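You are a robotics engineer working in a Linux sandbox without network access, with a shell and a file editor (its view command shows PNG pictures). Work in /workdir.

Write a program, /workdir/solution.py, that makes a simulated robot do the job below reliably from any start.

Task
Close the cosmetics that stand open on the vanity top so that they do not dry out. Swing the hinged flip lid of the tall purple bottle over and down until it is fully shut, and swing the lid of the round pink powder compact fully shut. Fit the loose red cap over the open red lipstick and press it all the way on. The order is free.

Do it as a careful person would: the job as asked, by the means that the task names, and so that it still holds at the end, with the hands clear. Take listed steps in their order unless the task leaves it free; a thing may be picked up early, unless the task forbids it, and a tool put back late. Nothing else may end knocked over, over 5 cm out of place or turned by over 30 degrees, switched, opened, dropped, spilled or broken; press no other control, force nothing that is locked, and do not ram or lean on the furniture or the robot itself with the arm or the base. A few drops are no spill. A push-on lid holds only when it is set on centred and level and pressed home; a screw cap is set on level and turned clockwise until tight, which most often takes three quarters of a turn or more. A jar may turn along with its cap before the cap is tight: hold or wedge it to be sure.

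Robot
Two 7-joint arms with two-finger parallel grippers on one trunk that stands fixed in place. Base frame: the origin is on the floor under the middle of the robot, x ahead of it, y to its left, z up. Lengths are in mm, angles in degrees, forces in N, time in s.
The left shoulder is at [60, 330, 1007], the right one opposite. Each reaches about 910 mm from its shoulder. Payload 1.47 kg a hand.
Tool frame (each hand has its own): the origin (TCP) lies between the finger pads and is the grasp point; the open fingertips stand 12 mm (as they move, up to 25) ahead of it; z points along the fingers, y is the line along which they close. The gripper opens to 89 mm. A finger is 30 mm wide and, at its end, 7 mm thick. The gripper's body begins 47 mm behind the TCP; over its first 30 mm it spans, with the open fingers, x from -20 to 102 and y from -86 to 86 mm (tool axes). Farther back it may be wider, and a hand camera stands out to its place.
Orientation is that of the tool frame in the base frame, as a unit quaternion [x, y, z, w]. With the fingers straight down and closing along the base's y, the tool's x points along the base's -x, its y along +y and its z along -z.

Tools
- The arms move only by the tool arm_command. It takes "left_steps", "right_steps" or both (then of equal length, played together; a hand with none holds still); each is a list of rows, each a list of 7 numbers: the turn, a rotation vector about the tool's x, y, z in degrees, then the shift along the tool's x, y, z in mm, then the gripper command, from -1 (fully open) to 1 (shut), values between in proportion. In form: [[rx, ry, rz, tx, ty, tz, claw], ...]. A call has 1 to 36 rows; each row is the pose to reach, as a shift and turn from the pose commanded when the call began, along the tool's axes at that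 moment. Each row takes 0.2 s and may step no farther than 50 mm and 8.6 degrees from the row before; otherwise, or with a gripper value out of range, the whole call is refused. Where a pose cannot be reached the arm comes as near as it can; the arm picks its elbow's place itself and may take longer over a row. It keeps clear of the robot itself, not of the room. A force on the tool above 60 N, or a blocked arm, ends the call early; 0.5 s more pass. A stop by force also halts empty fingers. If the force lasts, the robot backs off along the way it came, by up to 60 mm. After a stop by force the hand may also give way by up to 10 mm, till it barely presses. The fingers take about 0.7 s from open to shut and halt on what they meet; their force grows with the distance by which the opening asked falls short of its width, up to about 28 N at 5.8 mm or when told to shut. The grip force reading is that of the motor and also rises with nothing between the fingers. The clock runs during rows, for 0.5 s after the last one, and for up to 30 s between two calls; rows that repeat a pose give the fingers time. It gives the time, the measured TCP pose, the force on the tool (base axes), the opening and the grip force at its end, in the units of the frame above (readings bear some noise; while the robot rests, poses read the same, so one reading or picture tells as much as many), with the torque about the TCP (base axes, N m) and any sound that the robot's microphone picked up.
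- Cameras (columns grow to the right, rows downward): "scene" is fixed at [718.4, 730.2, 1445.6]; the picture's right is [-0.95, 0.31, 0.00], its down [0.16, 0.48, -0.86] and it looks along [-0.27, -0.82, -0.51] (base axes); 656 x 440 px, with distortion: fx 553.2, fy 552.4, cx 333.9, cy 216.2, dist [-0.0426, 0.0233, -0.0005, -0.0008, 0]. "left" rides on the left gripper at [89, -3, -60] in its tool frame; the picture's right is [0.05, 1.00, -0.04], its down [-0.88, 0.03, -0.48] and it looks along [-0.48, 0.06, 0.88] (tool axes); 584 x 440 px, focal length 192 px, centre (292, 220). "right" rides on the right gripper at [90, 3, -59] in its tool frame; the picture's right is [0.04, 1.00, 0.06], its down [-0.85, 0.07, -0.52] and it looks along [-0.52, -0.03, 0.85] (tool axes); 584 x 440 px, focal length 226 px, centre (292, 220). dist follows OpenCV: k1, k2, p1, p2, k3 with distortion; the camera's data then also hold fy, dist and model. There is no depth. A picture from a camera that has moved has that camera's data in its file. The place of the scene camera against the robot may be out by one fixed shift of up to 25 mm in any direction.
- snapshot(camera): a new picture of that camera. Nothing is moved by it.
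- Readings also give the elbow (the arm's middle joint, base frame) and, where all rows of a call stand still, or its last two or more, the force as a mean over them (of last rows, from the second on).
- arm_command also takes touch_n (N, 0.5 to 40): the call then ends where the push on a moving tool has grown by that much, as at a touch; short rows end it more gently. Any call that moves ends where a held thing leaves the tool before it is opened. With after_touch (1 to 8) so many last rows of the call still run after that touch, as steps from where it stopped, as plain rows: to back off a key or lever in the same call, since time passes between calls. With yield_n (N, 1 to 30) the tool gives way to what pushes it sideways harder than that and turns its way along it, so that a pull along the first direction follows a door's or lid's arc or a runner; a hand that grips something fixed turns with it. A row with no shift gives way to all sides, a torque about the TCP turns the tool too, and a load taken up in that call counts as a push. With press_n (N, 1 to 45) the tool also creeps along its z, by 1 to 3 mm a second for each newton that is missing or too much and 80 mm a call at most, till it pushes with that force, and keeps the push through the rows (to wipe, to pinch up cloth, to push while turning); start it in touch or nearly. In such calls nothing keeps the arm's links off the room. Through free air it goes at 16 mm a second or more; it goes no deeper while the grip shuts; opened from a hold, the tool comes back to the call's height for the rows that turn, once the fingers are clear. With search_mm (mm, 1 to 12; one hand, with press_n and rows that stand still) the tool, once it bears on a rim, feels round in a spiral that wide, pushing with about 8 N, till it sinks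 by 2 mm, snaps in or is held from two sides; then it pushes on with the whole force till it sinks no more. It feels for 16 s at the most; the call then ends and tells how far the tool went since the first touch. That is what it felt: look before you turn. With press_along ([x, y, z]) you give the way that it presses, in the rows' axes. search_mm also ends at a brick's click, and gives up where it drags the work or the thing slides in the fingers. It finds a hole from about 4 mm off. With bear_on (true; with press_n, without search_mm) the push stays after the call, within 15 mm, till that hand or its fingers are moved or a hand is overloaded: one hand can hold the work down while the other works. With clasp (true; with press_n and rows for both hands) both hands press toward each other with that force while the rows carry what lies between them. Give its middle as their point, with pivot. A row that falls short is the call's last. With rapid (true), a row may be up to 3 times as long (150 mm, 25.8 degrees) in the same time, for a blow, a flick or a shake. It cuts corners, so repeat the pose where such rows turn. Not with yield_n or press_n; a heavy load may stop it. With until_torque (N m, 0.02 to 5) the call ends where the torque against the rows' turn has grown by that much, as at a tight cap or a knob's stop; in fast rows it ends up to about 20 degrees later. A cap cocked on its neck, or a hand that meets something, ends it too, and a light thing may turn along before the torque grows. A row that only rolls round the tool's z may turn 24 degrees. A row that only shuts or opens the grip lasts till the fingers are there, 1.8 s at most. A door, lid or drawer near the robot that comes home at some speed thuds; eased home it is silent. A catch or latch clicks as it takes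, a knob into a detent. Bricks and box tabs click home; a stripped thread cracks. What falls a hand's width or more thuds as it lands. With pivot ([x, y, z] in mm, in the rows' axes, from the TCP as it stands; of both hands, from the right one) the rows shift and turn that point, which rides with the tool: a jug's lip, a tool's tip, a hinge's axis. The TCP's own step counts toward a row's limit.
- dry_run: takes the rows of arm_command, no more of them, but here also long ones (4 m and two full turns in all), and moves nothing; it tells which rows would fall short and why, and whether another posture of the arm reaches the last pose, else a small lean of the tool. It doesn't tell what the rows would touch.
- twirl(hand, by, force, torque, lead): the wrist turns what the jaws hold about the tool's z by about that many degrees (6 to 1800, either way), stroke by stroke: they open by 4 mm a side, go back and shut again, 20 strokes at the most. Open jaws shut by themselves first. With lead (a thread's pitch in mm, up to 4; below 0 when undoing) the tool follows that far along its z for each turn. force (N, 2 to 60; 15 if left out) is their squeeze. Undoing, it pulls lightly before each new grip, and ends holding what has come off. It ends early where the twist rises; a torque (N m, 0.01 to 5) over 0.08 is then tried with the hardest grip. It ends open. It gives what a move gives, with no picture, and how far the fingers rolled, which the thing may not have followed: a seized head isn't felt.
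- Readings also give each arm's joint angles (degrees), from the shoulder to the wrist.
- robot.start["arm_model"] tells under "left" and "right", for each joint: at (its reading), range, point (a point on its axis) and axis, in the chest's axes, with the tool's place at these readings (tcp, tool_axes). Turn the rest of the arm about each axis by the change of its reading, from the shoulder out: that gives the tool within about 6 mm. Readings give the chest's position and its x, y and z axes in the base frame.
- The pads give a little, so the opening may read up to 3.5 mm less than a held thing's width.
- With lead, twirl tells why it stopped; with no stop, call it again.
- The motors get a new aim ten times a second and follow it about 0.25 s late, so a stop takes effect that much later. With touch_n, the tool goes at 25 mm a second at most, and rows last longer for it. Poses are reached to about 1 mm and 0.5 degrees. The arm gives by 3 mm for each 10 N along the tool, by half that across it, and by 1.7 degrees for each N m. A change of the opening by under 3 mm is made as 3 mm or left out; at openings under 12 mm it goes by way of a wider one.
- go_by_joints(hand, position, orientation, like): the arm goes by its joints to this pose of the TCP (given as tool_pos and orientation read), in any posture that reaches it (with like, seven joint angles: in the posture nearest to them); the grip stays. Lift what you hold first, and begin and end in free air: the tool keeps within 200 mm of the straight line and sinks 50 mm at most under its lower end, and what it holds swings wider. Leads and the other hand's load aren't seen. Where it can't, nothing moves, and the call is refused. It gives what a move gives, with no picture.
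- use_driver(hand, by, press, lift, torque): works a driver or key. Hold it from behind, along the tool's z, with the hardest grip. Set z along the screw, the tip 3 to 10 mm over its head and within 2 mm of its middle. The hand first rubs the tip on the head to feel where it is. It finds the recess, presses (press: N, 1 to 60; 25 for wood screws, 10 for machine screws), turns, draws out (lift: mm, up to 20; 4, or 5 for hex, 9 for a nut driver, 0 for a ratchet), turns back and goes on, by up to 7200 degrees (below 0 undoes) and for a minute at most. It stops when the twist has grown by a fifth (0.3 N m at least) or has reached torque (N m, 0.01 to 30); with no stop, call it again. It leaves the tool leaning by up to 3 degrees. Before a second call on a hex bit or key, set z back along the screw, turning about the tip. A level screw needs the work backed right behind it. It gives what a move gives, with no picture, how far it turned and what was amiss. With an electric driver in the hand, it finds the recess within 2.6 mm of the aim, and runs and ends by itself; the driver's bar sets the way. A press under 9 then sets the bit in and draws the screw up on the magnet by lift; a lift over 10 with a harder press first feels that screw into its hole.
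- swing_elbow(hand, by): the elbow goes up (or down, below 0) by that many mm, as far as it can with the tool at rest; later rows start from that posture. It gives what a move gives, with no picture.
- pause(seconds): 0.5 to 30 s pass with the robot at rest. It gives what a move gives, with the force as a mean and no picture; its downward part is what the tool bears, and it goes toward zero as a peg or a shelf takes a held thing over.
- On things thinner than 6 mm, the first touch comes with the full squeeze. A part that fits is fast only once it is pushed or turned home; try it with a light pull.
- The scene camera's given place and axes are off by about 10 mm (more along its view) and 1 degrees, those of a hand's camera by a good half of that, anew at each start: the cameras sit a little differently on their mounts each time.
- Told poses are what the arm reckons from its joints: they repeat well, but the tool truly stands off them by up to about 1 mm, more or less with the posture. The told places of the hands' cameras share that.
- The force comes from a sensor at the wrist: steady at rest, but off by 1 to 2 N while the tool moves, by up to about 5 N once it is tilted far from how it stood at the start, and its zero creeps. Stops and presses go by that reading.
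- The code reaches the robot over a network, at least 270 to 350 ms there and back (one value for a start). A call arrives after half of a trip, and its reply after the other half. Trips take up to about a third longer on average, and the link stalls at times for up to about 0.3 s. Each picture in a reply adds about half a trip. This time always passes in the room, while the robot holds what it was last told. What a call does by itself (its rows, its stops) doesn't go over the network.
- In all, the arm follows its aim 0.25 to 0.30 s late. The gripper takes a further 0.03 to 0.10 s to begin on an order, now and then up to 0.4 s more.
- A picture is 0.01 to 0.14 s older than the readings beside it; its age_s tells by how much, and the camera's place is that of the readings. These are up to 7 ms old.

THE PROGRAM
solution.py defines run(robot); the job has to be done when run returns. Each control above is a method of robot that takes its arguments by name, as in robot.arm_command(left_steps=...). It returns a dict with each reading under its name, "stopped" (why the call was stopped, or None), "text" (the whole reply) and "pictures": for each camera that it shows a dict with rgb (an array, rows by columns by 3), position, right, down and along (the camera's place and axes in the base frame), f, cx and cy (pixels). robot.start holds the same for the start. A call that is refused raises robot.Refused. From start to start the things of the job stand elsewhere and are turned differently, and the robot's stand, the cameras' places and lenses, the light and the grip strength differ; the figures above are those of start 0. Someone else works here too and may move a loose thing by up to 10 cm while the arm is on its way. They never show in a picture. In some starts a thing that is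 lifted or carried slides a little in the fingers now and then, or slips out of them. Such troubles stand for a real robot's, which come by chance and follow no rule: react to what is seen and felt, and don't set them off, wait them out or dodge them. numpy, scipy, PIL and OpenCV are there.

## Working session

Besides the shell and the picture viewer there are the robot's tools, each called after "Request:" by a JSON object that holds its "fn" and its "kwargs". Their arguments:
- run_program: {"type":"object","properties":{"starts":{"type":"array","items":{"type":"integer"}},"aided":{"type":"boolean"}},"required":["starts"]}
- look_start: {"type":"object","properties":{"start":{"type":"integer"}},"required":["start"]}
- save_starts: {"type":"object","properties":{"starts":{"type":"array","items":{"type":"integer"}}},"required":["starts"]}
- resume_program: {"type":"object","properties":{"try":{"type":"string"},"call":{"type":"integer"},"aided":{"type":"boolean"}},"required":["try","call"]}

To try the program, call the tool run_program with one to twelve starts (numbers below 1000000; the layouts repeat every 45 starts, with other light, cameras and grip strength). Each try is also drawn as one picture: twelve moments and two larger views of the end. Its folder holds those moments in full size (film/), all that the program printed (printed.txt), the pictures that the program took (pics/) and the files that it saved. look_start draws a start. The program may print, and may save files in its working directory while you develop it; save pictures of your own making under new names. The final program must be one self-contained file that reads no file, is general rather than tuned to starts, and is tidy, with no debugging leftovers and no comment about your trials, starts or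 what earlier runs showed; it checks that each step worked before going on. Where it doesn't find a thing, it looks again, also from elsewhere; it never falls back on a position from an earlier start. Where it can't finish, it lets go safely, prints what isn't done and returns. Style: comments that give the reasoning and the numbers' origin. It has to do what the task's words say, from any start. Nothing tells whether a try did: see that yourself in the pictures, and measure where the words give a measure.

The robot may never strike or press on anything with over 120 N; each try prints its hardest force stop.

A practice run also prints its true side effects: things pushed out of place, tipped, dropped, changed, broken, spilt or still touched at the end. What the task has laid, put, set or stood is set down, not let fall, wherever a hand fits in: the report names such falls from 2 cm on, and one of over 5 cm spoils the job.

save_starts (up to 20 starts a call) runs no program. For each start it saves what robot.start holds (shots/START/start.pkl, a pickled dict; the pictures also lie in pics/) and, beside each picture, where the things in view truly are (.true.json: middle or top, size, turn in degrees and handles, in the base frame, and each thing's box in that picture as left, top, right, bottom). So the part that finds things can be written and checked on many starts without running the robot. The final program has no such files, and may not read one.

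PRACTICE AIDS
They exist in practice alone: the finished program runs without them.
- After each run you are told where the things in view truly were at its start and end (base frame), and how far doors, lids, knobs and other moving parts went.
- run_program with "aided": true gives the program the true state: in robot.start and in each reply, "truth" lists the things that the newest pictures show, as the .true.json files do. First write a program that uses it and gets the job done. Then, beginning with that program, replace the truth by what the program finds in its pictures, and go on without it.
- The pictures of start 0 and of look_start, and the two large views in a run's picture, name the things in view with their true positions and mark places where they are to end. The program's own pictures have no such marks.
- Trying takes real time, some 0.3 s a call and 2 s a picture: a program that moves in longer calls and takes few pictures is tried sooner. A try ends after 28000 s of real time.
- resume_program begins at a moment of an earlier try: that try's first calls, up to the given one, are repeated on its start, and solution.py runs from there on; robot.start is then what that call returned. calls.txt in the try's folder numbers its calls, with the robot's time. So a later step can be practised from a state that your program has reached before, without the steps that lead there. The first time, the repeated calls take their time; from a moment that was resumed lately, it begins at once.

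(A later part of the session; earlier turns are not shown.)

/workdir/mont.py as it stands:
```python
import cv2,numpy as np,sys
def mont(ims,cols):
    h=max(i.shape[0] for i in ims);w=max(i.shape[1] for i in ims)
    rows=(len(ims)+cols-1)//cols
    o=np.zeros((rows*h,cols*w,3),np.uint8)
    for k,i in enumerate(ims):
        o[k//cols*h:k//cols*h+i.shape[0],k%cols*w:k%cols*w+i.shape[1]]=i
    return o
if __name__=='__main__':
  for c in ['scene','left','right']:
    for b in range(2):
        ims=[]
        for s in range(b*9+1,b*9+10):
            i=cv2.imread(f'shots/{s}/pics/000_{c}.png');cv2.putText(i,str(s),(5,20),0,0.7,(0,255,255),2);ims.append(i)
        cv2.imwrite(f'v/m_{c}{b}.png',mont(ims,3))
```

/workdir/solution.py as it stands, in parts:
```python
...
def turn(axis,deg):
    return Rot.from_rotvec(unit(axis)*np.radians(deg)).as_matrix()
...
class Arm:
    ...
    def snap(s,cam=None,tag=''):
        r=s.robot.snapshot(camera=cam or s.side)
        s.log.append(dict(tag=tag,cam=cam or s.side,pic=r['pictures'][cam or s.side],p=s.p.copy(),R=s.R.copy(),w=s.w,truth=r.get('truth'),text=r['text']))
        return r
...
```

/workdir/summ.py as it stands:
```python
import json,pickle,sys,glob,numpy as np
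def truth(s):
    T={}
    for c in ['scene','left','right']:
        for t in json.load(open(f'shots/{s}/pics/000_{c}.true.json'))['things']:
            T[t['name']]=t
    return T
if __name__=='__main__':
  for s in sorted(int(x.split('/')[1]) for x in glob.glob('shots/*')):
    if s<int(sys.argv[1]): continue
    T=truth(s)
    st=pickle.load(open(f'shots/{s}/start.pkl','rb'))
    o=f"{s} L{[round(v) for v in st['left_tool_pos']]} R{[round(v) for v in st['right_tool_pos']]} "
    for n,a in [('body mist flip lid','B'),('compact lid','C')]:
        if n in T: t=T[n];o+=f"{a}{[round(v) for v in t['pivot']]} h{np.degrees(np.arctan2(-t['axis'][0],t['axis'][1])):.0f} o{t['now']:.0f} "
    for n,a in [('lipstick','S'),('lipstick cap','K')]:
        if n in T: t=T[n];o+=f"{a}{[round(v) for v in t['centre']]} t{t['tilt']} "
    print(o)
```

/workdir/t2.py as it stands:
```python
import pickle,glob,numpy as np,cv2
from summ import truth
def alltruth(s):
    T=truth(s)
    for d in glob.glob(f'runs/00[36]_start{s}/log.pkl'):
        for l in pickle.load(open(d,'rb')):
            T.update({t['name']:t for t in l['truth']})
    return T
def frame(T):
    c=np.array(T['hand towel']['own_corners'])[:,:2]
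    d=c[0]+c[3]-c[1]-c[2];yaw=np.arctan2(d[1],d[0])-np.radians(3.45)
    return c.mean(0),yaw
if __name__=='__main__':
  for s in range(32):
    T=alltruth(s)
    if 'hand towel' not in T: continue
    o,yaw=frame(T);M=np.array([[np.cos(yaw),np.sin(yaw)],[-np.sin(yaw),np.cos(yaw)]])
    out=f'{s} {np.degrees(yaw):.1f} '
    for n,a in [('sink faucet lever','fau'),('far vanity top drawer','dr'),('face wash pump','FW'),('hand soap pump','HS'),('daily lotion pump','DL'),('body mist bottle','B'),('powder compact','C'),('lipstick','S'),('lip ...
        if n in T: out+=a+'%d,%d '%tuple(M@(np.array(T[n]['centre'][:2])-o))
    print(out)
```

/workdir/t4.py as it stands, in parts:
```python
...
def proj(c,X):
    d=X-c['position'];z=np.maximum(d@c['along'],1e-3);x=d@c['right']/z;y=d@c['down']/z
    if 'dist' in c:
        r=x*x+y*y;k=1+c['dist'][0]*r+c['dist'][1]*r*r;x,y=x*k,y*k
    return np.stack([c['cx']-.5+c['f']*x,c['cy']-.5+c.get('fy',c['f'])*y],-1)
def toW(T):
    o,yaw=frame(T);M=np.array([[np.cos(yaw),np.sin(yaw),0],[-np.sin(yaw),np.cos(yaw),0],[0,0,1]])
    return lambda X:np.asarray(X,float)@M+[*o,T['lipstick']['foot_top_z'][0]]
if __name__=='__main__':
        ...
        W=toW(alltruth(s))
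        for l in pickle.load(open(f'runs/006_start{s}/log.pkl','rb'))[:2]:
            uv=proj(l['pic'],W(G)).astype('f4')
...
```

View /workdir/v/log.png

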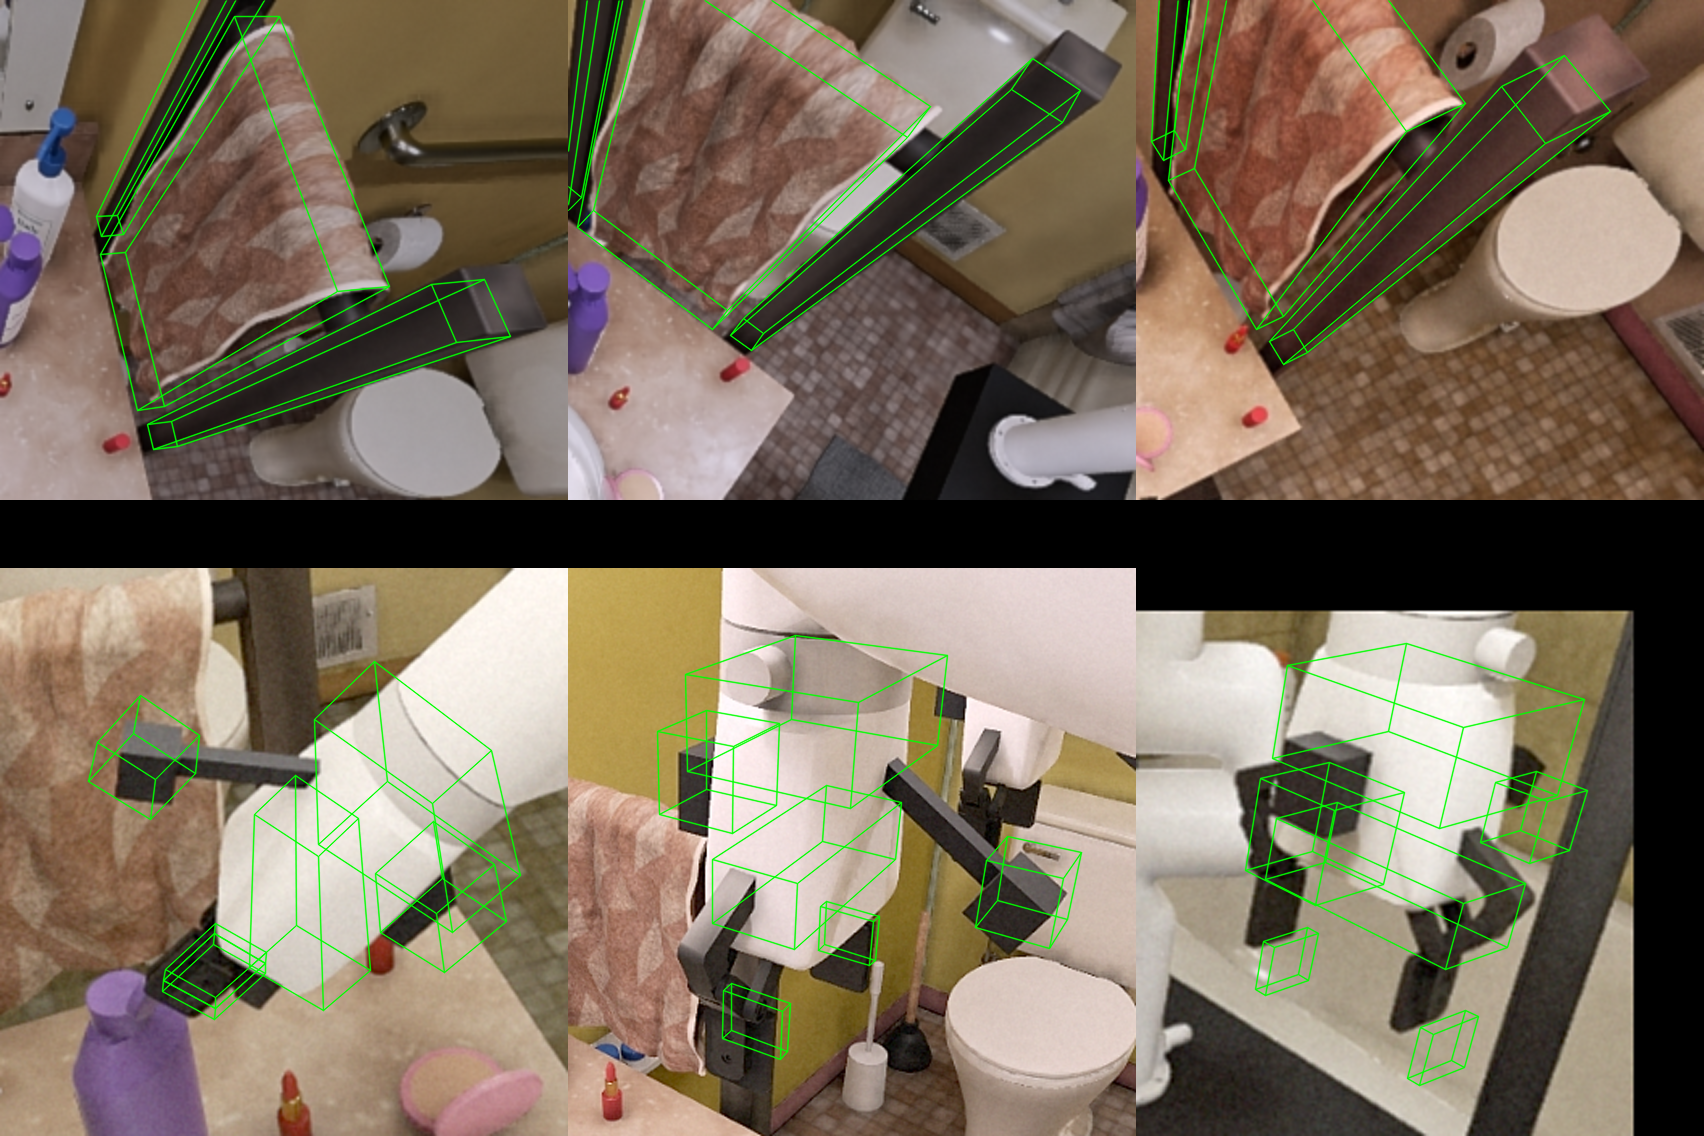

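```bash
cd /workdir
mkdir -p src; cat > src/a_geometry.py <<'E'
"""Close the flip-lid bottle, the powder compact and the lipstick on the vanity top.

The left arm does all the work, since the towel rack bars the right one's way. Its hand
camera finds the vanity and the things on it: simple solid models are fitted to their
outlines in pictures from several sides. Every move is first checked against these models.

Lengths are in mm, angles in degrees and forces in N, in the base frame unless said otherwise.
"""
import itertools

import cv2
import numpy as np
from scipy.optimize import least_squares, minimize
from scipy.spatial.transform import Rotation

UP = np.array([0.0, 0.0, 1.0])


class Setback(Exception):
    """A step did not work out; it may be tried again after a fresh look."""


# ---------------------------------------------------------------- geometry

def unit(v):
    return v / np.linalg.norm(v, axis=-1, keepdims=True)


def sin(degrees):
    return np.sin(np.radians(degrees))


def cos(degrees):
    return np.cos(np.radians(degrees))


def level(heading):
    """The level unit vector with this heading."""
    return np.array([cos(heading), sin(heading), 0.0])


def heading_of(v):
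    return np.degrees(np.arctan2(v[1], v[0]))


def wrap(degrees):
    return (degrees + 180) % 360 - 180


def rotation(vector):
    """The matrix of a rotation vector given in degrees."""
    return cv2.Rodrigues(np.radians(np.asarray(vector, float)))[0]


def turn_between(axes, other):
    """The rotation vector, in the first frame's own axes, that leads to the other frame."""
    return Rotation.from_matrix(axes.T @ other).as_rotvec(degrees=True)


def tool_axes(heading, tilt, roll=0.0):
    """Fingers tilted from straight down toward a heading; without roll the camera is on top."""
    z = level(heading) * sin(tilt) - UP * cos(tilt)
    x = level(heading) * cos(tilt) + UP * sin(tilt)
    return np.column_stack([x, np.cross(z, x), z]) @ rotation(UP * roll)


def shifted(pose, by):
    """A pose is a pair of a position and a matrix whose columns are the tool's axes."""
    return pose[0] + by, pose[1]


def subdivide(poses, step, turn):
    """The path after its first pose, in straight steps no longer than step and turn."""
    out = []
    for (p0, r0), (p1, r1) in zip(poses, poses[1:]):
        spin = turn_between(r0, r1)
        n = int(max(np.linalg.norm(p1 - p0) / step, np.linalg.norm(spin) / turn)) + 1
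        out += [(p0 + (p1 - p0) * k / n, r0 @ rotation(spin * k / n)) for k in range(1, n + 1)]
    return out


def rings(*profile):
    """Points round the z axis, one circle for each (radius, height)."""
    a = np.arange(0, 360, 10)
    return np.vstack([np.c_[r * cos(a), r * sin(a), np.full(len(a), z)] for r, z in profile])


def corners(*box):
    """The corners of a box given as its x, y and z ranges."""
    return np.array(list(itertools.product(*box)), float)


# ---------------------------------------------------------------- the hand's shape

FULL_OPENING = 89.0
TIP = 24.5  # the fingertips' lead over the TCP when nearly shut


def hand_boxes(opening):
    """Boxes in tool axes that enclose the hand: the given sizes, the rest read off pictures."""
    half = opening / 2
    # The fingers swing on 55 mm links, so they draw back from 25 to 12 mm as they open.
    tip = np.sqrt(55 ** 2 - (half - 8.5) ** 2) - 30
    one_side = [
        ((-15, 15), (half, half + 7), (tip - 14, tip)),  # fingertip
        ((-15, 15), (half, half + 12), (tip - 38, tip - 14)),  # finger
        ((-15, 15), (half + 2, half + 22), (tip - 54, tip - 38)),  # finger's root
        ((-15, 15), (half + 5, half + 35), (tip - 72, tip - 54)),  # inner link
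        ((-9, 9), (35, 62 + 0.54 * half), (-95, tip - 68)),  # outer link
    ]
    other_side = [(x, (-y[1], -y[0]), z) for x, y, z in one_side]
    return one_side + other_side + [
        ((-20, 20), (-50, 50), (-77, -47)),  # body, front
        ((-33, 33), (-50, 50), (-150, -77)),  # body, back
        ((-60, -30), (-20, 20), (-117, -76)),  # box under the body
        ((76, 114), (-19, 19), (-92, -52)),  # camera, with the play of its mount
        ((35, 80), (-6, 6), (-115, -75)),  # camera's bracket
    ]


E
cat > src/b_vision.py <<'E'
# ---------------------------------------------------------------- pictures

def sample(image, pixels):
    """The image's values at fractional pixels of any shape; zero outside the picture."""
    flat = pixels.reshape(-1, 2).astype(np.float32)
    block = np.resize(flat, (len(flat) // 256 + 1, 256, 2))  # remap limits a map's sides
    values = cv2.remap(image, block, None, cv2.INTER_LINEAR)
    return values.reshape(-1, *image.shape[2:])[:len(flat)].reshape(pixels.shape[:-1] + image.shape[2:])


def colour_maps(rgb):
    """How well each pixel suits each thing's colour, from -1 (not) to 1 (surely).

    Log ratios of the channels don't depend on brightness. They are taken against the
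    picture's bright parts, the sink and the marble, which removes the colour cast. White and
    tan both have a magenta value near 0; the compact has 0.25 to 0.6, the bottle about 1.
    """
    r, g, b = np.moveaxis(np.log(cv2.GaussianBlur(rgb, (0, 0), 0.7) + 8), -1, 0)
    bright = (g > np.percentile(g, 70)) & (rgb.max(-1) <= max(250, np.percentile(rgb.max(-1), 80)))
    red, blue = r - g, b - g
    magenta = red + 0.85 * blue
    magenta -= np.median(magenta[bright])
    red -= np.percentile(red[bright], 20)
    blue -= np.percentile(blue[bright], 80)
    margins = {
        "purple": [(blue - 0.2) / 0.1, (red - 0.05) / 0.1, (blue - red + 0.05) / 0.1],
        "red": [(red - 0.65) / 0.2, (magenta - 0.35) / 0.2, (0.15 - blue) / 0.1],
        "pink": [(magenta - 0.11) / 0.07, (0.9 - red) / 0.15, (red - blue - 0.02) / 0.06],
    }
    return {name: np.clip(np.min(m, 0), -1, 1).astype(np.float32) for name, m in margins.items()}


class View:
    """One picture of the hand camera, with the place it was taken from."""

    def __init__(self, picture, pose, opening, mount):
        self.rgb = picture["rgb"].astype(np.float32)
        self.f = picture["f"]
        self.centre = np.array([picture["cx"], picture["cy"]]) - 0.5  # in array indices
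        told = np.column_stack([picture["right"], picture["down"], picture["along"]])
        self.told = np.array(picture["position"], float), Rotation.from_matrix(told).as_matrix()
        self.pose = pose
        self.set_mount(mount)
        self.free = self.beside_hand(opening)
        self.colours = colour_maps(self.rgb)

    def set_mount(self, mount):
        """Correct the told place by a turn and a shift in the camera's own axes."""
        self.origin = self.told[0] + self.told[1] @ mount[3:]
        self.axes = self.told[1] @ rotation(mount[:3])

    def project(self, points):
        local = (points - self.origin) @ self.axes
        return local[..., :2] / np.maximum(local[..., 2:], 5.0) * self.f + self.centre

    def hull(self, points):
        """The outline of a convex solid: its pixels and the indices of the points on it."""
        pixels = self.project(points)
        order = cv2.convexHull(pixels.astype(np.float32), returnPoints=False)[:, 0]
        return pixels[order], order

    def paint(self, image, points, value, corner=0):
        outline = np.round((self.hull(points)[0] - corner) * 16).astype(np.int32)
        cv2.fillConvexPoly(image, outline, value, shift=4)

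    def beside_hand(self, opening):
        """1 where the picture shows the room, 0 on the black fingers and the white body."""
        position, axes = self.pose
        boxes = [corners(*box) @ axes.T + position for box in hand_boxes(opening)]
        hand = np.zeros(self.rgb.shape[:2], np.uint8)
        for box in boxes[:10]:
            self.paint(hand, box, 1)
        hand = cv2.dilate(hand, np.ones((25, 25), np.uint8)) & (self.rgb.max(-1) < 62)
        self.paint(hand, boxes[10], 1)
        return 1 - cv2.dilate(hand, np.ones((5, 5), np.uint8)).astype(np.float32)


class Camera:
    """Takes the pictures and learns from them how the camera truly sits on its mount.

    Two rays to the same feature of the room must meet. The mount's error is the turn and
    shift that makes them do so over all pairs of pictures.
    """

    def __init__(self, arm):
        self.arm = arm
        self.mount = np.zeros(6)
        self.views, self.features, self.pairs = [], [], []
        self.sift = cv2.SIFT_create(1200, contrastThreshold=0.015)

    def look(self):
        self.arm.settle()
        picture = self.arm.robot.snapshot(camera="left")["pictures"]["left"]
        return self.add(View(picture, self.arm.pose, self.arm.opening, self.mount))

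    def add(self, view):
        # Twenty pictures pin the mount down as well as the arm's own precision allows.
        if len(self.views) < 20 and self.match(view) and self.pairs:
            spread = np.array([0.6, 0.6, 0.6, 6, 6, 6])  # the stated error of a hand camera
            self.mount = least_squares(lambda m: np.r_[self.misses(m, self.pairs) / 0.3, m / spread / 2],
                                       self.mount, loss="cauchy", x_scale=spread, max_nfev=20).x
            for each in self.views:
                each.set_mount(self.mount)
        return view

    def match(self, view):
        """Pair this picture's features with those of the last few; False if it has too few."""
        grey = cv2.cvtColor(view.rgb.astype(np.uint8), cv2.COLOR_RGB2GRAY)
        points, looks = self.sift.detectAndCompute(grey, view.free.astype(np.uint8))
        if len(points) < 20:
            return False
        pixels = np.array([p.pt for p in points]) - 0.25  # SIFT's upscaling shifts them so
        rays = np.c_[(pixels - view.centre) / view.f, np.ones(len(pixels))]
        looks = np.sqrt(looks / looks.sum(1, keepdims=True))
        for old, (old_rays, old_looks) in zip(self.views[-5:], self.features[-5:]):
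            unlike = np.sqrt(np.maximum(2 - 2 * looks @ old_looks.T, 0))
            best, second = np.partition(unlike, 1, axis=1)[:, :2].T
            a, b = rays[best < 0.8 * second], old_rays[unlike.argmin(1)[best < 0.8 * second]]
            if np.linalg.norm(view.origin - old.origin) > 20 and len(a):
                # What stays put in the picture belongs to the hand.
                good = (abs(self.misses(self.mount, [(view, a, old, b)])) < 6) & (abs(a - b).max(1) > 0.02)
                self.pairs.append((view, a[good], old, b[good]))
        self.views.append(view)
        self.features.append((rays, looks))
        return True

    @staticmethod
    def misses(mount, pairs):
        """By how many pixels paired rays miss each other (the Sampson distance)."""
        out = []
        for one, a, two, b in pairs:
            one.set_mount(mount)
            two.set_mount(mount)
            essential = one.axes.T @ np.cross(two.origin - one.origin, two.axes.T).T
            line_a, line_b = b @ essential.T, a @ essential
            slope = np.linalg.norm(np.c_[line_a[:, :2], line_b[:, :2]], axis=1)
            out.append(one.f * (a * line_a).sum(1) / slope)
        return np.concatenate(out)


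# ---------------------------------------------------------------- the vanity

class Vanity:
    """The vanity top, found by its front and right edges and by the rim of its sink.

    Its own axes start at the front right corner: x to the back, y to the left, z up. The
    furniture's sizes were measured in pictures.
    """
    DEPTH, WIDTH = 549, 934
    SINK, SINK_RADII = np.array([263, 493]), np.array([205, 262])

    def __init__(self, x, y, z, yaw):
        self.origin, self.yaw, self.axes = np.array([x, y, z]), yaw, rotation(UP * yaw)

    def to_base(self, points):
        return np.asarray(points) @ self.axes.T + self.origin

    def from_base(self, points):
        return (points - self.origin) @ self.axes

    @classmethod
    def edge_pairs(cls, gap):
        """Points that far to the lighter and to the darker side of the top's edges."""
        a = np.arange(0, 360, 5)
        circle = np.c_[cos(a), sin(a)]
        front, right = np.arange(10, 800, 12), np.arange(10, 400, 8)
        points = np.vstack([cls.SINK + cls.SINK_RADII * circle, np.c_[0 * front, front], np.c_[right, 0 * right]])
        lighter = np.vstack([-unit(circle / cls.SINK_RADII), [[1, 0]] * len(front), [[0, 1]] * len(right)])
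        return np.pad([points + gap * lighter, points - gap * lighter], ((0, 0), (0, 0), (0, 1)))

    @classmethod
    def find(cls, views):
        """Slide the outline over plan views at all counter heights, then refine; None if absent."""
        # The blue channel tells white sink from tan marble, and marble from floor.
        blues = [v.rgb[..., 2] / np.percentile(v.rgb[..., 2], 95).astype(np.float32) for v in views]
        cell, half = 10, 85
        x, y = np.meshgrid(np.arange(-400, 1400, cell), np.arange(-800, 1700, cell), indexing="ij")
        best = (-np.inf, None)
        for z in range(760, 901, 20):
            plan = np.dstack([x, y, np.full(x.shape, z)])
            pixels = [v.project(plan) for v in views]
            seen = np.array([sample(v.free, p) for v, p in zip(views, pixels)])
            light = np.array([np.maximum(sample(b, p), 0.25) for b, p in zip(blues, pixels)])
            light = ((seen * light).sum(0) + 0.005) / (seen.sum(0) + 0.01)
            for yaw in range(-90, 91, 3):
                cells = np.round(cls.edge_pairs(12) @ rotation(UP * yaw).T / cell).astype(int) + half
                kernel = np.zeros((2 * half + 1,) * 2, np.float32)
                np.add.at(kernel, (cells[..., 0], cells[..., 1]), [[1], [-1]])
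                score = cv2.filter2D(light, -1, kernel, borderType=cv2.BORDER_REPLICATE)
                if score.max() > best[0]:
                    best = score.max(), [x.flat[score.argmax()], y.flat[score.argmax()], z, yaw]

        def contrast(place, gap):
            points, total, count = cls(*place).to_base(cls.edge_pairs(gap)), 0, 1
            for view, blue in zip(views, blues):
                pixels = view.project(points)
                seen, (lighter, darker) = sample(view.free, pixels).min(0), sample(blue, pixels)
                total, count = total + seen @ np.tanh((lighter - darker) / 0.2), count + seen.sum()
            return total / count

        place = np.array(best[1], float)
        for gap in (12, 6, 3):
            simplex = place + gap * np.vstack([np.zeros(4), np.diag([1, 1, 1, 0.15])])
            place = minimize(lambda p: -contrast(p, gap), place, method="Nelder-Mead",
                             options={"initial_simplex": simplex, "xatol": 0.2, "fatol": 1e-3}).x
        cls.quality = contrast(place, 6)
        return cls(*place) if contrast(place, 6) > 0.4 else None


# ---------------------------------------------------------------- the things

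def inside(outline, pixels, margin=0.0):
    """Which pixels lie in a convex outline that is grown by the margin."""
    side = np.roll(outline, -1, 0) - outline
    outward = unit(side[:, ::-1] * [1, -1] + 1e-9)
    return (pixels @ outward.T - (outline * outward).sum(1)).max(1) < margin


class Thing:
    """A model made of convex parts, each in the thing's colour or not, and its fitted state.

    The state is the foot's x, y and z, a heading, an angle (of the lid, or of leaning) and a
    size in percent over the sizes below, which were measured in close pictures.
    """
    name = colour = None
    SPREAD = np.array([20, 20, 3, 20, 20, 2.0])  # how far a fit may plausibly change the state

    def __init__(self, foot, heading=0.0, angle=0.0, size=0.0):
        self.state = np.array([*foot, heading, angle, size], float)

    foot = property(lambda self: self.state[:3].copy())
    heading = property(lambda self: self.state[3])
    angle = property(lambda self: self.state[4])
    scale = property(lambda self: 1 + self.state[5] / 100)

    def shape(self, angle):
        """The parts in the thing's own axes, as (points, has the thing's colour)."""
        raise NotImplementedError

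    def parts(self, state=None):
        state = self.state if state is None else state
        axes = rotation(UP * state[3]) * (1 + state[5] / 100)
        return [(points @ axes.T + state[:3], coloured) for points, coloured in self.shape(state[4])]

    @staticmethod
    def far_to_near(parts, view):
        return np.argsort([-np.linalg.norm(points.mean(0) - view.origin) for points, _ in parts])

    def evidence(self, view, others=()):
        """The colour map's values wherever this picture should show the thing's colour."""
        parts = self.parts()
        pixels = view.project(np.vstack([points for points, _ in parts]))
        low = np.maximum(pixels.min(0), 0).astype(int)
        high = np.minimum(pixels.max(0) + 2, view.free.shape[::-1]).astype(int)
        if (high <= low).any():
            return np.zeros(0)
        mask = np.zeros((high - low)[::-1], np.uint8)
        for k in self.far_to_near(parts, view):
            view.paint(mask, parts[k][0], int(parts[k][1]), low)
        for other in others:
            for points, _ in other.parts():
                view.paint(mask, points, 0, low)
        window = np.s_[low[1]:high[1], low[0]:high[0]]
        return view.colours[self.colour][window][mask * view.free[window] > 0]

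    def score(self, views):
        """The area in square mm by which right colour outweighs wrong, over all pictures."""
        return sum(self.evidence(v).sum() * (np.linalg.norm(v.origin - self.foot) / v.f) ** 2 for v in views)

    def borders(self, view, others):
        """Spots where the picture should show the colour end: each lies between two of the
        model's points, by a share, and has a normal that points away from the colour."""
        parts = self.parts()
        first = np.cumsum([0] + [len(points) for points, _ in parts])
        hulls = [view.hull(points) for points, _ in parts]
        foreign = [view.hull(points)[0] for other in others for points, _ in other.parts()]
        order, out = list(self.far_to_near(parts, view)), []
        for rank, k in enumerate(order):
            outline, index = hulls[k]
            side = np.roll(outline, -1, 0) - outline
            run = np.r_[0, np.cumsum(np.linalg.norm(side, axis=1))]
            spots = np.interp(np.arange(0, run[-1], max(1.5, run[-1] / 80)), run, np.arange(len(run)))
            edge = np.minimum(spots.astype(int), len(side) - 1)
            share = spots - edge
            pixels, normals = outline[edge] + side[edge] * share[:, None], unit(side[edge, ::-1] * [1, -1] + 1e-9)
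            behind = np.zeros(len(pixels), bool)
            for j in order[:rank]:
                behind[inside(hulls[j][0], pixels + 1.5 * normals)] = parts[j][1]
            keep = (behind != parts[k][1]) & (sample(view.free, pixels + normals) > 0.99)
            for cover in [hulls[j][0] for j in order[rank + 1:]] + foreign:
                keep &= ~inside(cover, pixels, 1.5)
            ends = first[k] + np.c_[index[edge], np.roll(index, -1)[edge]]
            out.append((ends[keep], share[keep], normals[keep] * (1 if parts[k][1] else -1)))
        return [np.concatenate(column) for column in zip(*out)]

    def measure(self, view, pixels, normals, reach):
        """How far along each normal the colour truly ends, and where it clearly does."""
        along = np.arange(-reach - 2, reach + 2.1, 0.5)
        line = pixels[:, None] + normals[:, None] * along[:, None]
        suits = sample(view.colours[self.colour], line)
        drop = sum(suits[:, 4 - k:len(along) - 4 - k] - suits[:, 4 + k:len(along) - 4 + k] for k in (1, 2, 3, 4)) / 4
        rough = along[4:-4][(drop - 0.3 * abs(along[4:-4]) / reach).argmax(1)]
        # Colour is blurrier than brightness, so the steepest change close by gives the exact spot.
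        change = np.linalg.norm(np.gradient(sample(view.rgb, line), axis=1), axis=2)
        weight = change ** 3 * np.exp(-((along - rough[:, None]) / 2) ** 4) + 1e-9
        return weight @ along / weight.sum(1), drop.max(1) > 0.6

    def fit(self, views, others=(), spread=None, reaches=(6, 4, 2, 2)):
        """Move the model's outlines onto the pictures'; gives the share that then agrees."""
        spread = self.SPREAD if spread is None else np.maximum(spread, 1e-4)
        start, change = self.state.copy(), np.zeros(7)

        def pixels_of(points, view, ends, share):
            pair = view.project(points[ends])
            return pair[:, 0] + (pair[:, 1] - pair[:, 0]) * share[:, None]

        def errors(change):
            # The seventh unknown, in half pixels, takes up what blur adds all round an outline.
            points = np.vstack([p for p, _ in self.parts(start + change[:6] * spread)])
            return np.concatenate([((pixels_of(points, view, ends, share) - seen) * normals).sum(1)
                                   for view, ends, share, normals, seen in marks]) + change[6] / 2

        for reach in reaches:
            marks, expected = [], 0
            points = np.vstack([p for p, _ in self.parts()])
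            for view in views:
                ends, share, normals = self.borders(view, others)
                if len(ends):
                    pixels = pixels_of(points, view, ends, share)
                    offset, clear = self.measure(view, pixels, normals, reach)
                    seen = pixels + normals * offset[:, None]
                    marks.append((view, ends[clear], share[clear], normals[clear], seen[clear]))
                    expected += len(ends)
            if expected < 10:
                return 0.0
            change = least_squares(lambda c: np.r_[errors(c), c * 0.3], change, loss="cauchy",
                                   f_scale=reach / 5, max_nfev=15).x
            self.state = start + change[:6] * spread
        self.debug = marks, errors(change), change[6] / 2
        return (abs(errors(change)) < 1.2).sum() / expected

    @classmethod
    def guesses(cls, foot):
        """The states worth trying at a spot where the colour was seen."""
        return [cls(foot)]

    @classmethod
    def candidates(cls, views, vanity, count):
        """Rough models at the spots of the top above which the pictures show this colour."""
        x, y = np.meshgrid(np.arange(0, vanity.DEPTH - 30, 4), np.arange(0, vanity.WIDTH, 4))
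        feet = vanity.to_base(np.dstack([x, y, 0 * x]))
        votes = cls.votes(lambda height: sum(
            sample(np.maximum(v.colours[cls.colour], 0) * v.free, v.project(feet + UP * height)) for v in views))
        out = []
        while len(out) < count and votes.max() > 0.2 * len(views):
            foot = feet.reshape(-1, 3)[votes.argmax()]
            votes[np.linalg.norm(feet - foot, axis=2) < 22] = 0
            out.append(max(cls.guesses(foot), key=lambda guess: guess.score(views)))
        return out


class Lidded(Thing):
    """A thing with a round lid. Its heading points from its middle to the hinge."""
    HINGE = RADIUS = THICKNESS = BODY = LID = None

    def shape(self, angle):
        swing = rotation([0, angle, 0])
        return self.BODY + [((points - self.HINGE) @ swing.T + self.HINGE, c) for points, c in self.LID]

    def lid_frame(self, angle):
        """The hinge's place, the way from it along the lid, and the lid's outer normal."""
        back = level(self.heading)
        hinge = self.foot + (back * self.HINGE[0] + UP * self.HINGE[2]) * self.scale
        return hinge, UP * sin(angle) - back * cos(angle), back * sin(angle) + UP * cos(angle)

    @classmethod
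    def guesses(cls, foot):
        return [cls(foot, heading, angle) for heading in range(0, 360, 12) for angle in cls.ANGLES]


class Bottle(Lidded):
    name, colour = "bottle", "purple"
    HINGE, RADIUS, THICKNESS = np.array([16, 0, 178]), 15.5, 6.5
    ANGLES = (0, 40, 80, 115, 135)
    BODY = [(np.vstack([rings((36, 2), (36, 135)) * [0.625, 1, 1], rings((14, 160))]), True),
            (rings((15, 160), (15, 178)), True)]
    LID = [(rings((15.5, 179), (15.5, 184.5)), True), (corners((-21, -14), (-5, 5), (181, 184.5)), True)]

    @staticmethod
    def votes(seen_at):
        return cv2.GaussianBlur(seen_at(10) + seen_at(140) + 2 * seen_at(170), (0, 0), 2) / 4


class Compact(Lidded):
    name, colour = "compact", "pink"
    HINGE, RADIUS, THICKNESS = np.array([36.3, 0, 11]), 36, 7.5
    ANGLES = (0, 25, 50, 75, 95, 112)
    SPREAD = np.array([20, 20, 3, 20, 20, 6.0])
    BODY = [(rings((34, 0), (36, 3), (36, 10)), True), (rings((30, 10.2)), False)]  # pan, powder
    LID = [(rings((36, 11), (36, 16), (34, 18.5)), True), (rings((30, 10.8)), False)]  # shell, mirror

    @staticmethod
    def votes(seen_at):
        radius = 4 * np.hypot(*np.mgrid[-12:13, -12:13])
        rim, around = abs(radius - 33) < 3.5, abs(radius - 45) < 3.5
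        return cv2.filter2D(seen_at(10), -1, rim / rim.sum() - 0.5 * around / around.sum())


class Lipstick(Thing):
    name, colour = "lipstick", "red"
    RADIUS, SHOULDER, SLEEVE, HEIGHT = 10.5, 29, 46, 66
    PARTS = [(rings((RADIUS, 0), (RADIUS, SHOULDER)), True), (rings((6.5, SHOULDER), (6.5, SLEEVE)), False),
             (rings((5, SLEEVE), (4.5, 56), (3, 63), (1, HEIGHT)), True)]

    def shape(self, angle):
        return self.PARTS

    @staticmethod
    def votes(seen_at):
        return cv2.GaussianBlur(seen_at(8) + seen_at(16), (0, 0), 1.2) / 2


class Cap(Thing):
    """The lipstick's cap. Its foot is the middle of its mouth; it leans toward its heading."""
    name, colour = "cap", "red"
    RADIUS, HEIGHT = 10.3, 44
    TUBE = rings((RADIUS, 0), (RADIUS, HEIGHT))
    votes = staticmethod(Lipstick.votes)

    def shape(self, angle):
        return [(self.TUBE @ rotation([0, angle, 0]).T, True)]


E
cat > lib.py <<'E'
import glob
exec(''.join(open(f).read() for f in sorted(glob.glob('/workdir/src/*.py'))))
def overlay(view,things,size=260,others=()):
    P=np.vstack([view.project(p) for t in things for p,_ in t.parts()]);c=(P.min(0)+P.max(0))/2;h=max((P.max(0)-P.min(0)).max()/2+6,12);k=size/2/h
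    M=np.array([[k,0,size/2-k*c[0]],[0,k,size/2-k*c[1]]]);im=cv2.warpAffine(view.rgb.astype('u1')[...,::-1].copy(),M,(size,size),flags=cv2.INTER_CUBIC)
    for t in things:
        ends,share,n=t.borders(view,others);pts=np.vstack([p for p,_ in t.parts()]);pr=view.project(pts[ends]);px=pr[:,0]+(pr[:,1]-pr[:,0])*share[:,None]
        for p in px: cv2.circle(im,tuple(np.round(((p-c)*k+size/2)*16).astype(int)),10,(0,255,0),-1,cv2.LINE_AA,4)
    return im
def tstate(T):
    o={}
    if 'lipstick' in T: t=T['lipstick'];o['lipstick']=np.array([*t['centre'][:2],t['foot_top_z'][0],0,0,0])
    if 'lipstick cap' in T: t=T['lipstick cap'];o['cap']=np.array([*t['centre'][:2],t['foot_top_z'][0],0,0,0])
    for n,b,l,sz in [('bottle','body mist bottle','body mist flip lid',72),('compact','powder compact','compact lid',72)]:
        if b in T and l in T: t=T[b];o[n]=np.array([*t['centre'][:2],t['foot_top_z'][0],t['yaw']+90,T[l]['now'],(t['size'][0]/sz-1)*100])
    return o
np.set_printoptions(precision=1,suppress=True,linewidth=200)
E
cat > t6.py <<'E'
from lib import *
import pickle,time,sys
from t2 import alltruth,frame
from t4 import toW
from mont import mont
for s in [0,1,2,4,5,9,13,20,26,31]:
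    T=alltruth(s);L=pickle.load(open(f'runs/006_start{s}/log.pkl','rb'));cam=Camera(None);t0=time.time();V=[]
    for k,l in enumerate(L):
        V.append(cam.add(View(l['pic'],(l['p'],l['R']),l['w'],cam.mount)))
        if k==1: t1=time.time();van=Vanity.find(V);t1=time.time()-t1
    print(s,cam.mount,'van',van.origin-toW(T)([-287,40,0]),round(van.yaw-np.degrees(frame(T)[1]),1),round(van.quality,2),round(t1,1),round(time.time()-t0,1))
    ts=tstate(T)
    for cls in [Bottle,Compact,Lipstick,Cap]:
        t0=time.time()
        for c in cls.candidates(V[2:],van,2 if cls.colour=='red' else 1):
            q=c.fit(V[2:]);e=c.state-ts[c.name];e[3]=wrap(e[3])
            print('   ',c.name,e,round(q,2),int(c.score(V[2:])),round(c.debug[2],2),round(time.time()-t0,1))
E
python3 t6.py | sed 's/  */ /g'
```

```text
0 [ 0.2 0.3 0.7 1.9 2.8 -2.2] van [-2. 1.3 -2.6] 0.3 0.84 1.3 2.0
 bottle [ 0.6 0.5 4.2 0.9 1.9 -2.2] 0.81 63111 0.63 0.2
 compact [ 0.3 1. -1.6 -0.3 0.7 -1.9] 0.91 6923 -0.32 0.2
 lipstick [-119.9 -128.8 3.9 14.8 -0. -41.7] 0.65 1232 3.14 0.1
 lipstick [-0.1 -0.1 1.4 49.5 -0. -3.4] 0.71 -942 -0.06 0.1
 cap [-0.1 0.2 0.2 -9.6 0.2 -2.3] 0.88 -74 -0.42 0.0
 cap [120. 129.7 0.5 -65.7 -4.4 1.1] 0.55 -1796 -0.57 0.1
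1 [-0.1 0. -0.7 2.8 -7.4 -2. ] van [ 7.4 -2.9 9.2] -0.5 0.63 1.3 1.9
 bottle [ 0.4 -0.2 2.9 2.9 2.6 -1.8] 0.79 70134 0.63 0.2
 compact [ 0.7 0.2 -0. -0.5 1.7 -3.4] 0.78 7453 0.08 0.2
 lipstick [-73.1 4.1 -0. 75.2 -0. -5.2] 0.52 267 0.3 0.1
 lipstick [ 0.4 0.2 0.7 2.3 -0. -3.2] 0.8 225 0.31 0.1
 cap [-0.2 0.1 -0.2 0.6 0.1 -1.2] 0.88 414 -0.31 0.0
 cap [73.4 -3.6 0.2 -0.9 -0.7 -1.4] 0.62 -828 -0.36 0.1
2 [ 0.1 -0.4 0.2 2.1 -0.1 3.9] van [-0.2 10.3 5.7] 0.0 0.83 1.3 2.0
 bottle [ 2. 2.5 2.6 -0.6 2.8 -0.4] 0.7 53594 0.61 0.2
 compact [ 1.2 1.6 0.3 -0.3 1.7 -4. ] 0.84 5714 0.3 0.2
 lipstick [-100.7 23.2 2.3 123.1 0. -24. ] 0.53 1328 2.04 0.1
 lipstick [ 1.7 0.8 1.3 -0.2 0. -0.2] 0.86 935 0.52 0.1
 cap [ 2.1 0.6 0.4 9.3 -0.2 -0.5] 0.94 552 -0.03 0.0
 cap [104.5 -20.6 0.2 -68.7 5.6 0.5] 0.67 -34 -0.49 0.1
4 [-0.1 0. -0.5 3.1 4.3 -0.7] van [ 3.4 -2.2 -0.4] -0.9 0.72 1.3 2.0
 bottle [ 1.3 -1.4 -3.3 2.4 6. -0.5] 0.66 60461 0.5 0.2
 compact [-1. -0.8 -6.5 0.2 1.5 -0.8] 0.88 8191 -0.25 0.2
 lipstick [ 65. 11.6 -5.1 -72.9 -0. -15.4] 0.47 1466 1.67 0.1
 lipstick [ -1. -1.8 -5.1 107.7 -0. -1.5] 0.7 410 0.39 0.1
 cap [-0.2 -2.7 -6.7 -3.7 0.3 -0.4] 0.8 1435 0.04 0.1
 cap [-66. -16.4 -5.9 36.2 0. -8.8] 0.56 -453 0.5 0.1
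5 [-0.3 -0.3 0. -3.1 2.4 8.4] van [-6.2 14.4 5.3] 0.1 0.77 1.3 2.0
 bottle [ 0.3 0.3 -4.8 -0.2 1.1 3.5] 0.77 61144 -0.02 0.2
 compact [ 0.4 0.8 0.4 -0.2 1.1 -1.4] 0.87 6950 -0.54 0.2
 lipstick [ 53. -46.3 2.1 -74. 0. -20.1] 0.56 1321 1.95 0.1
 lipstick [ 0. 0.8 2.3 41.9 0. -0.2] 0.65 -994 0.0 0.1
 cap [-0. 1.4 0.8 0.5 -0.2 -0.6] 0.88 693 -0.36 0.0
 cap [-52.7 48.7 1.5 -43.3 -5. 4.9] 0.54 -2493 -0.91 0.1
9 [-0.6 0. 0.5 3.3 1. -0.8] van [ 0.1 -3.3 -1. ] 0.1 0.73 1.3 2.0
 bottle [-1.4 -0.1 -2.6 -0.5 2. 0.7] 0.78 50944 0.4 0.2
 compact [-1.4 -1.5 -1.8 0.4 0.6 -2.1] 0.9 4948 -0.4 0.2
 lipstick [-1.2 0.1 0.1 50.8 -0. -1.1] 0.82 133 0.13 0.1
 lipstick [-133.3 84.9 0.3 -55.5 -0. -27.4] 0.58 533 2.8 0.1
 cap [130.9 -86.3 -1.4 -56.7 -2.3 -0.8] 0.66 -665 -0.24 0.1
 cap [-0.8 -1. -0.9 -9.6 0.5 0.1] 0.87 -641 -0.15 0.1Traceback (most recent call last):
  File "/workdir/t6.py", line 11, in <module>
    print(s,cam.mount,'van',van.origin-toW(T)([-287,40,0]),round(van.yaw-np.degrees(frame(T)[1]),1),round(van.quality,2),round(t1,1),round(time.time()-t0,1))
                            ^^^^^^^^^^
AttributeError: 'NoneType' object has no attribute 'origin'
```

```bash
cd /workdir
cat > t7.py <<'E'
from lib import *
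import pickle,time,sys
from t2 import alltruth,frame
from t4 import toW
from mont import mont
ims=[]
for s in [0,2,5,13,20]:
    T=alltruth(s);L=pickle.load(open(f'runs/006_start{s}/log.pkl','rb'));cam=Camera(None)
    V=[cam.add(View(l['pic'],(l['p'],l['R']),l['w'],cam.mount)) for l in L];ts=tstate(T)
    for cls in [Cap,Lipstick,Compact,Bottle]:
        c=cls([0,0,0]);c.state=ts[c.name];v=V[4];ims.append(overlay(v,[c],170))
        o=v.rgb;v.rgb=np.dstack([v.colours[c.colour]*127+128]*3);ims.append(overlay(v,[c],170));v.rgb=o
        if cls is Cap:
            print(s,[sample(v.rgb,v.project(c.foot[None]+UP*h))[0].round().astype(int).tolist() for h in (15,44) for v in V[2:5]])
cv2.imwrite('v/log.png',mont(ims,8))
E
python3 t7.py
```

```text
0 [[111, 31, 19], [114, 39, 28], [113, 32, 22], [182, 118, 109], [155, 65, 55], [169, 76, 64]]
2 [[130, 17, 19], [249, 97, 102], [147, 22, 22], [235, 113, 123], [253, 97, 106], [234, 81, 89]]
5 [[115, 32, 18], [143, 44, 29], [127, 32, 17], [180, 99, 91], [192, 69, 52], [195, 74, 60]]
13 [[124, 26, 31], [138, 35, 41], [124, 28, 33], [195, 92, 109], [187, 61, 75], [189, 59, 74]]
20 [[162, 40, 41], [255, 116, 116], [181, 42, 45], [255, 166, 162], [254, 113, 113], [254, 148, 147]]
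```

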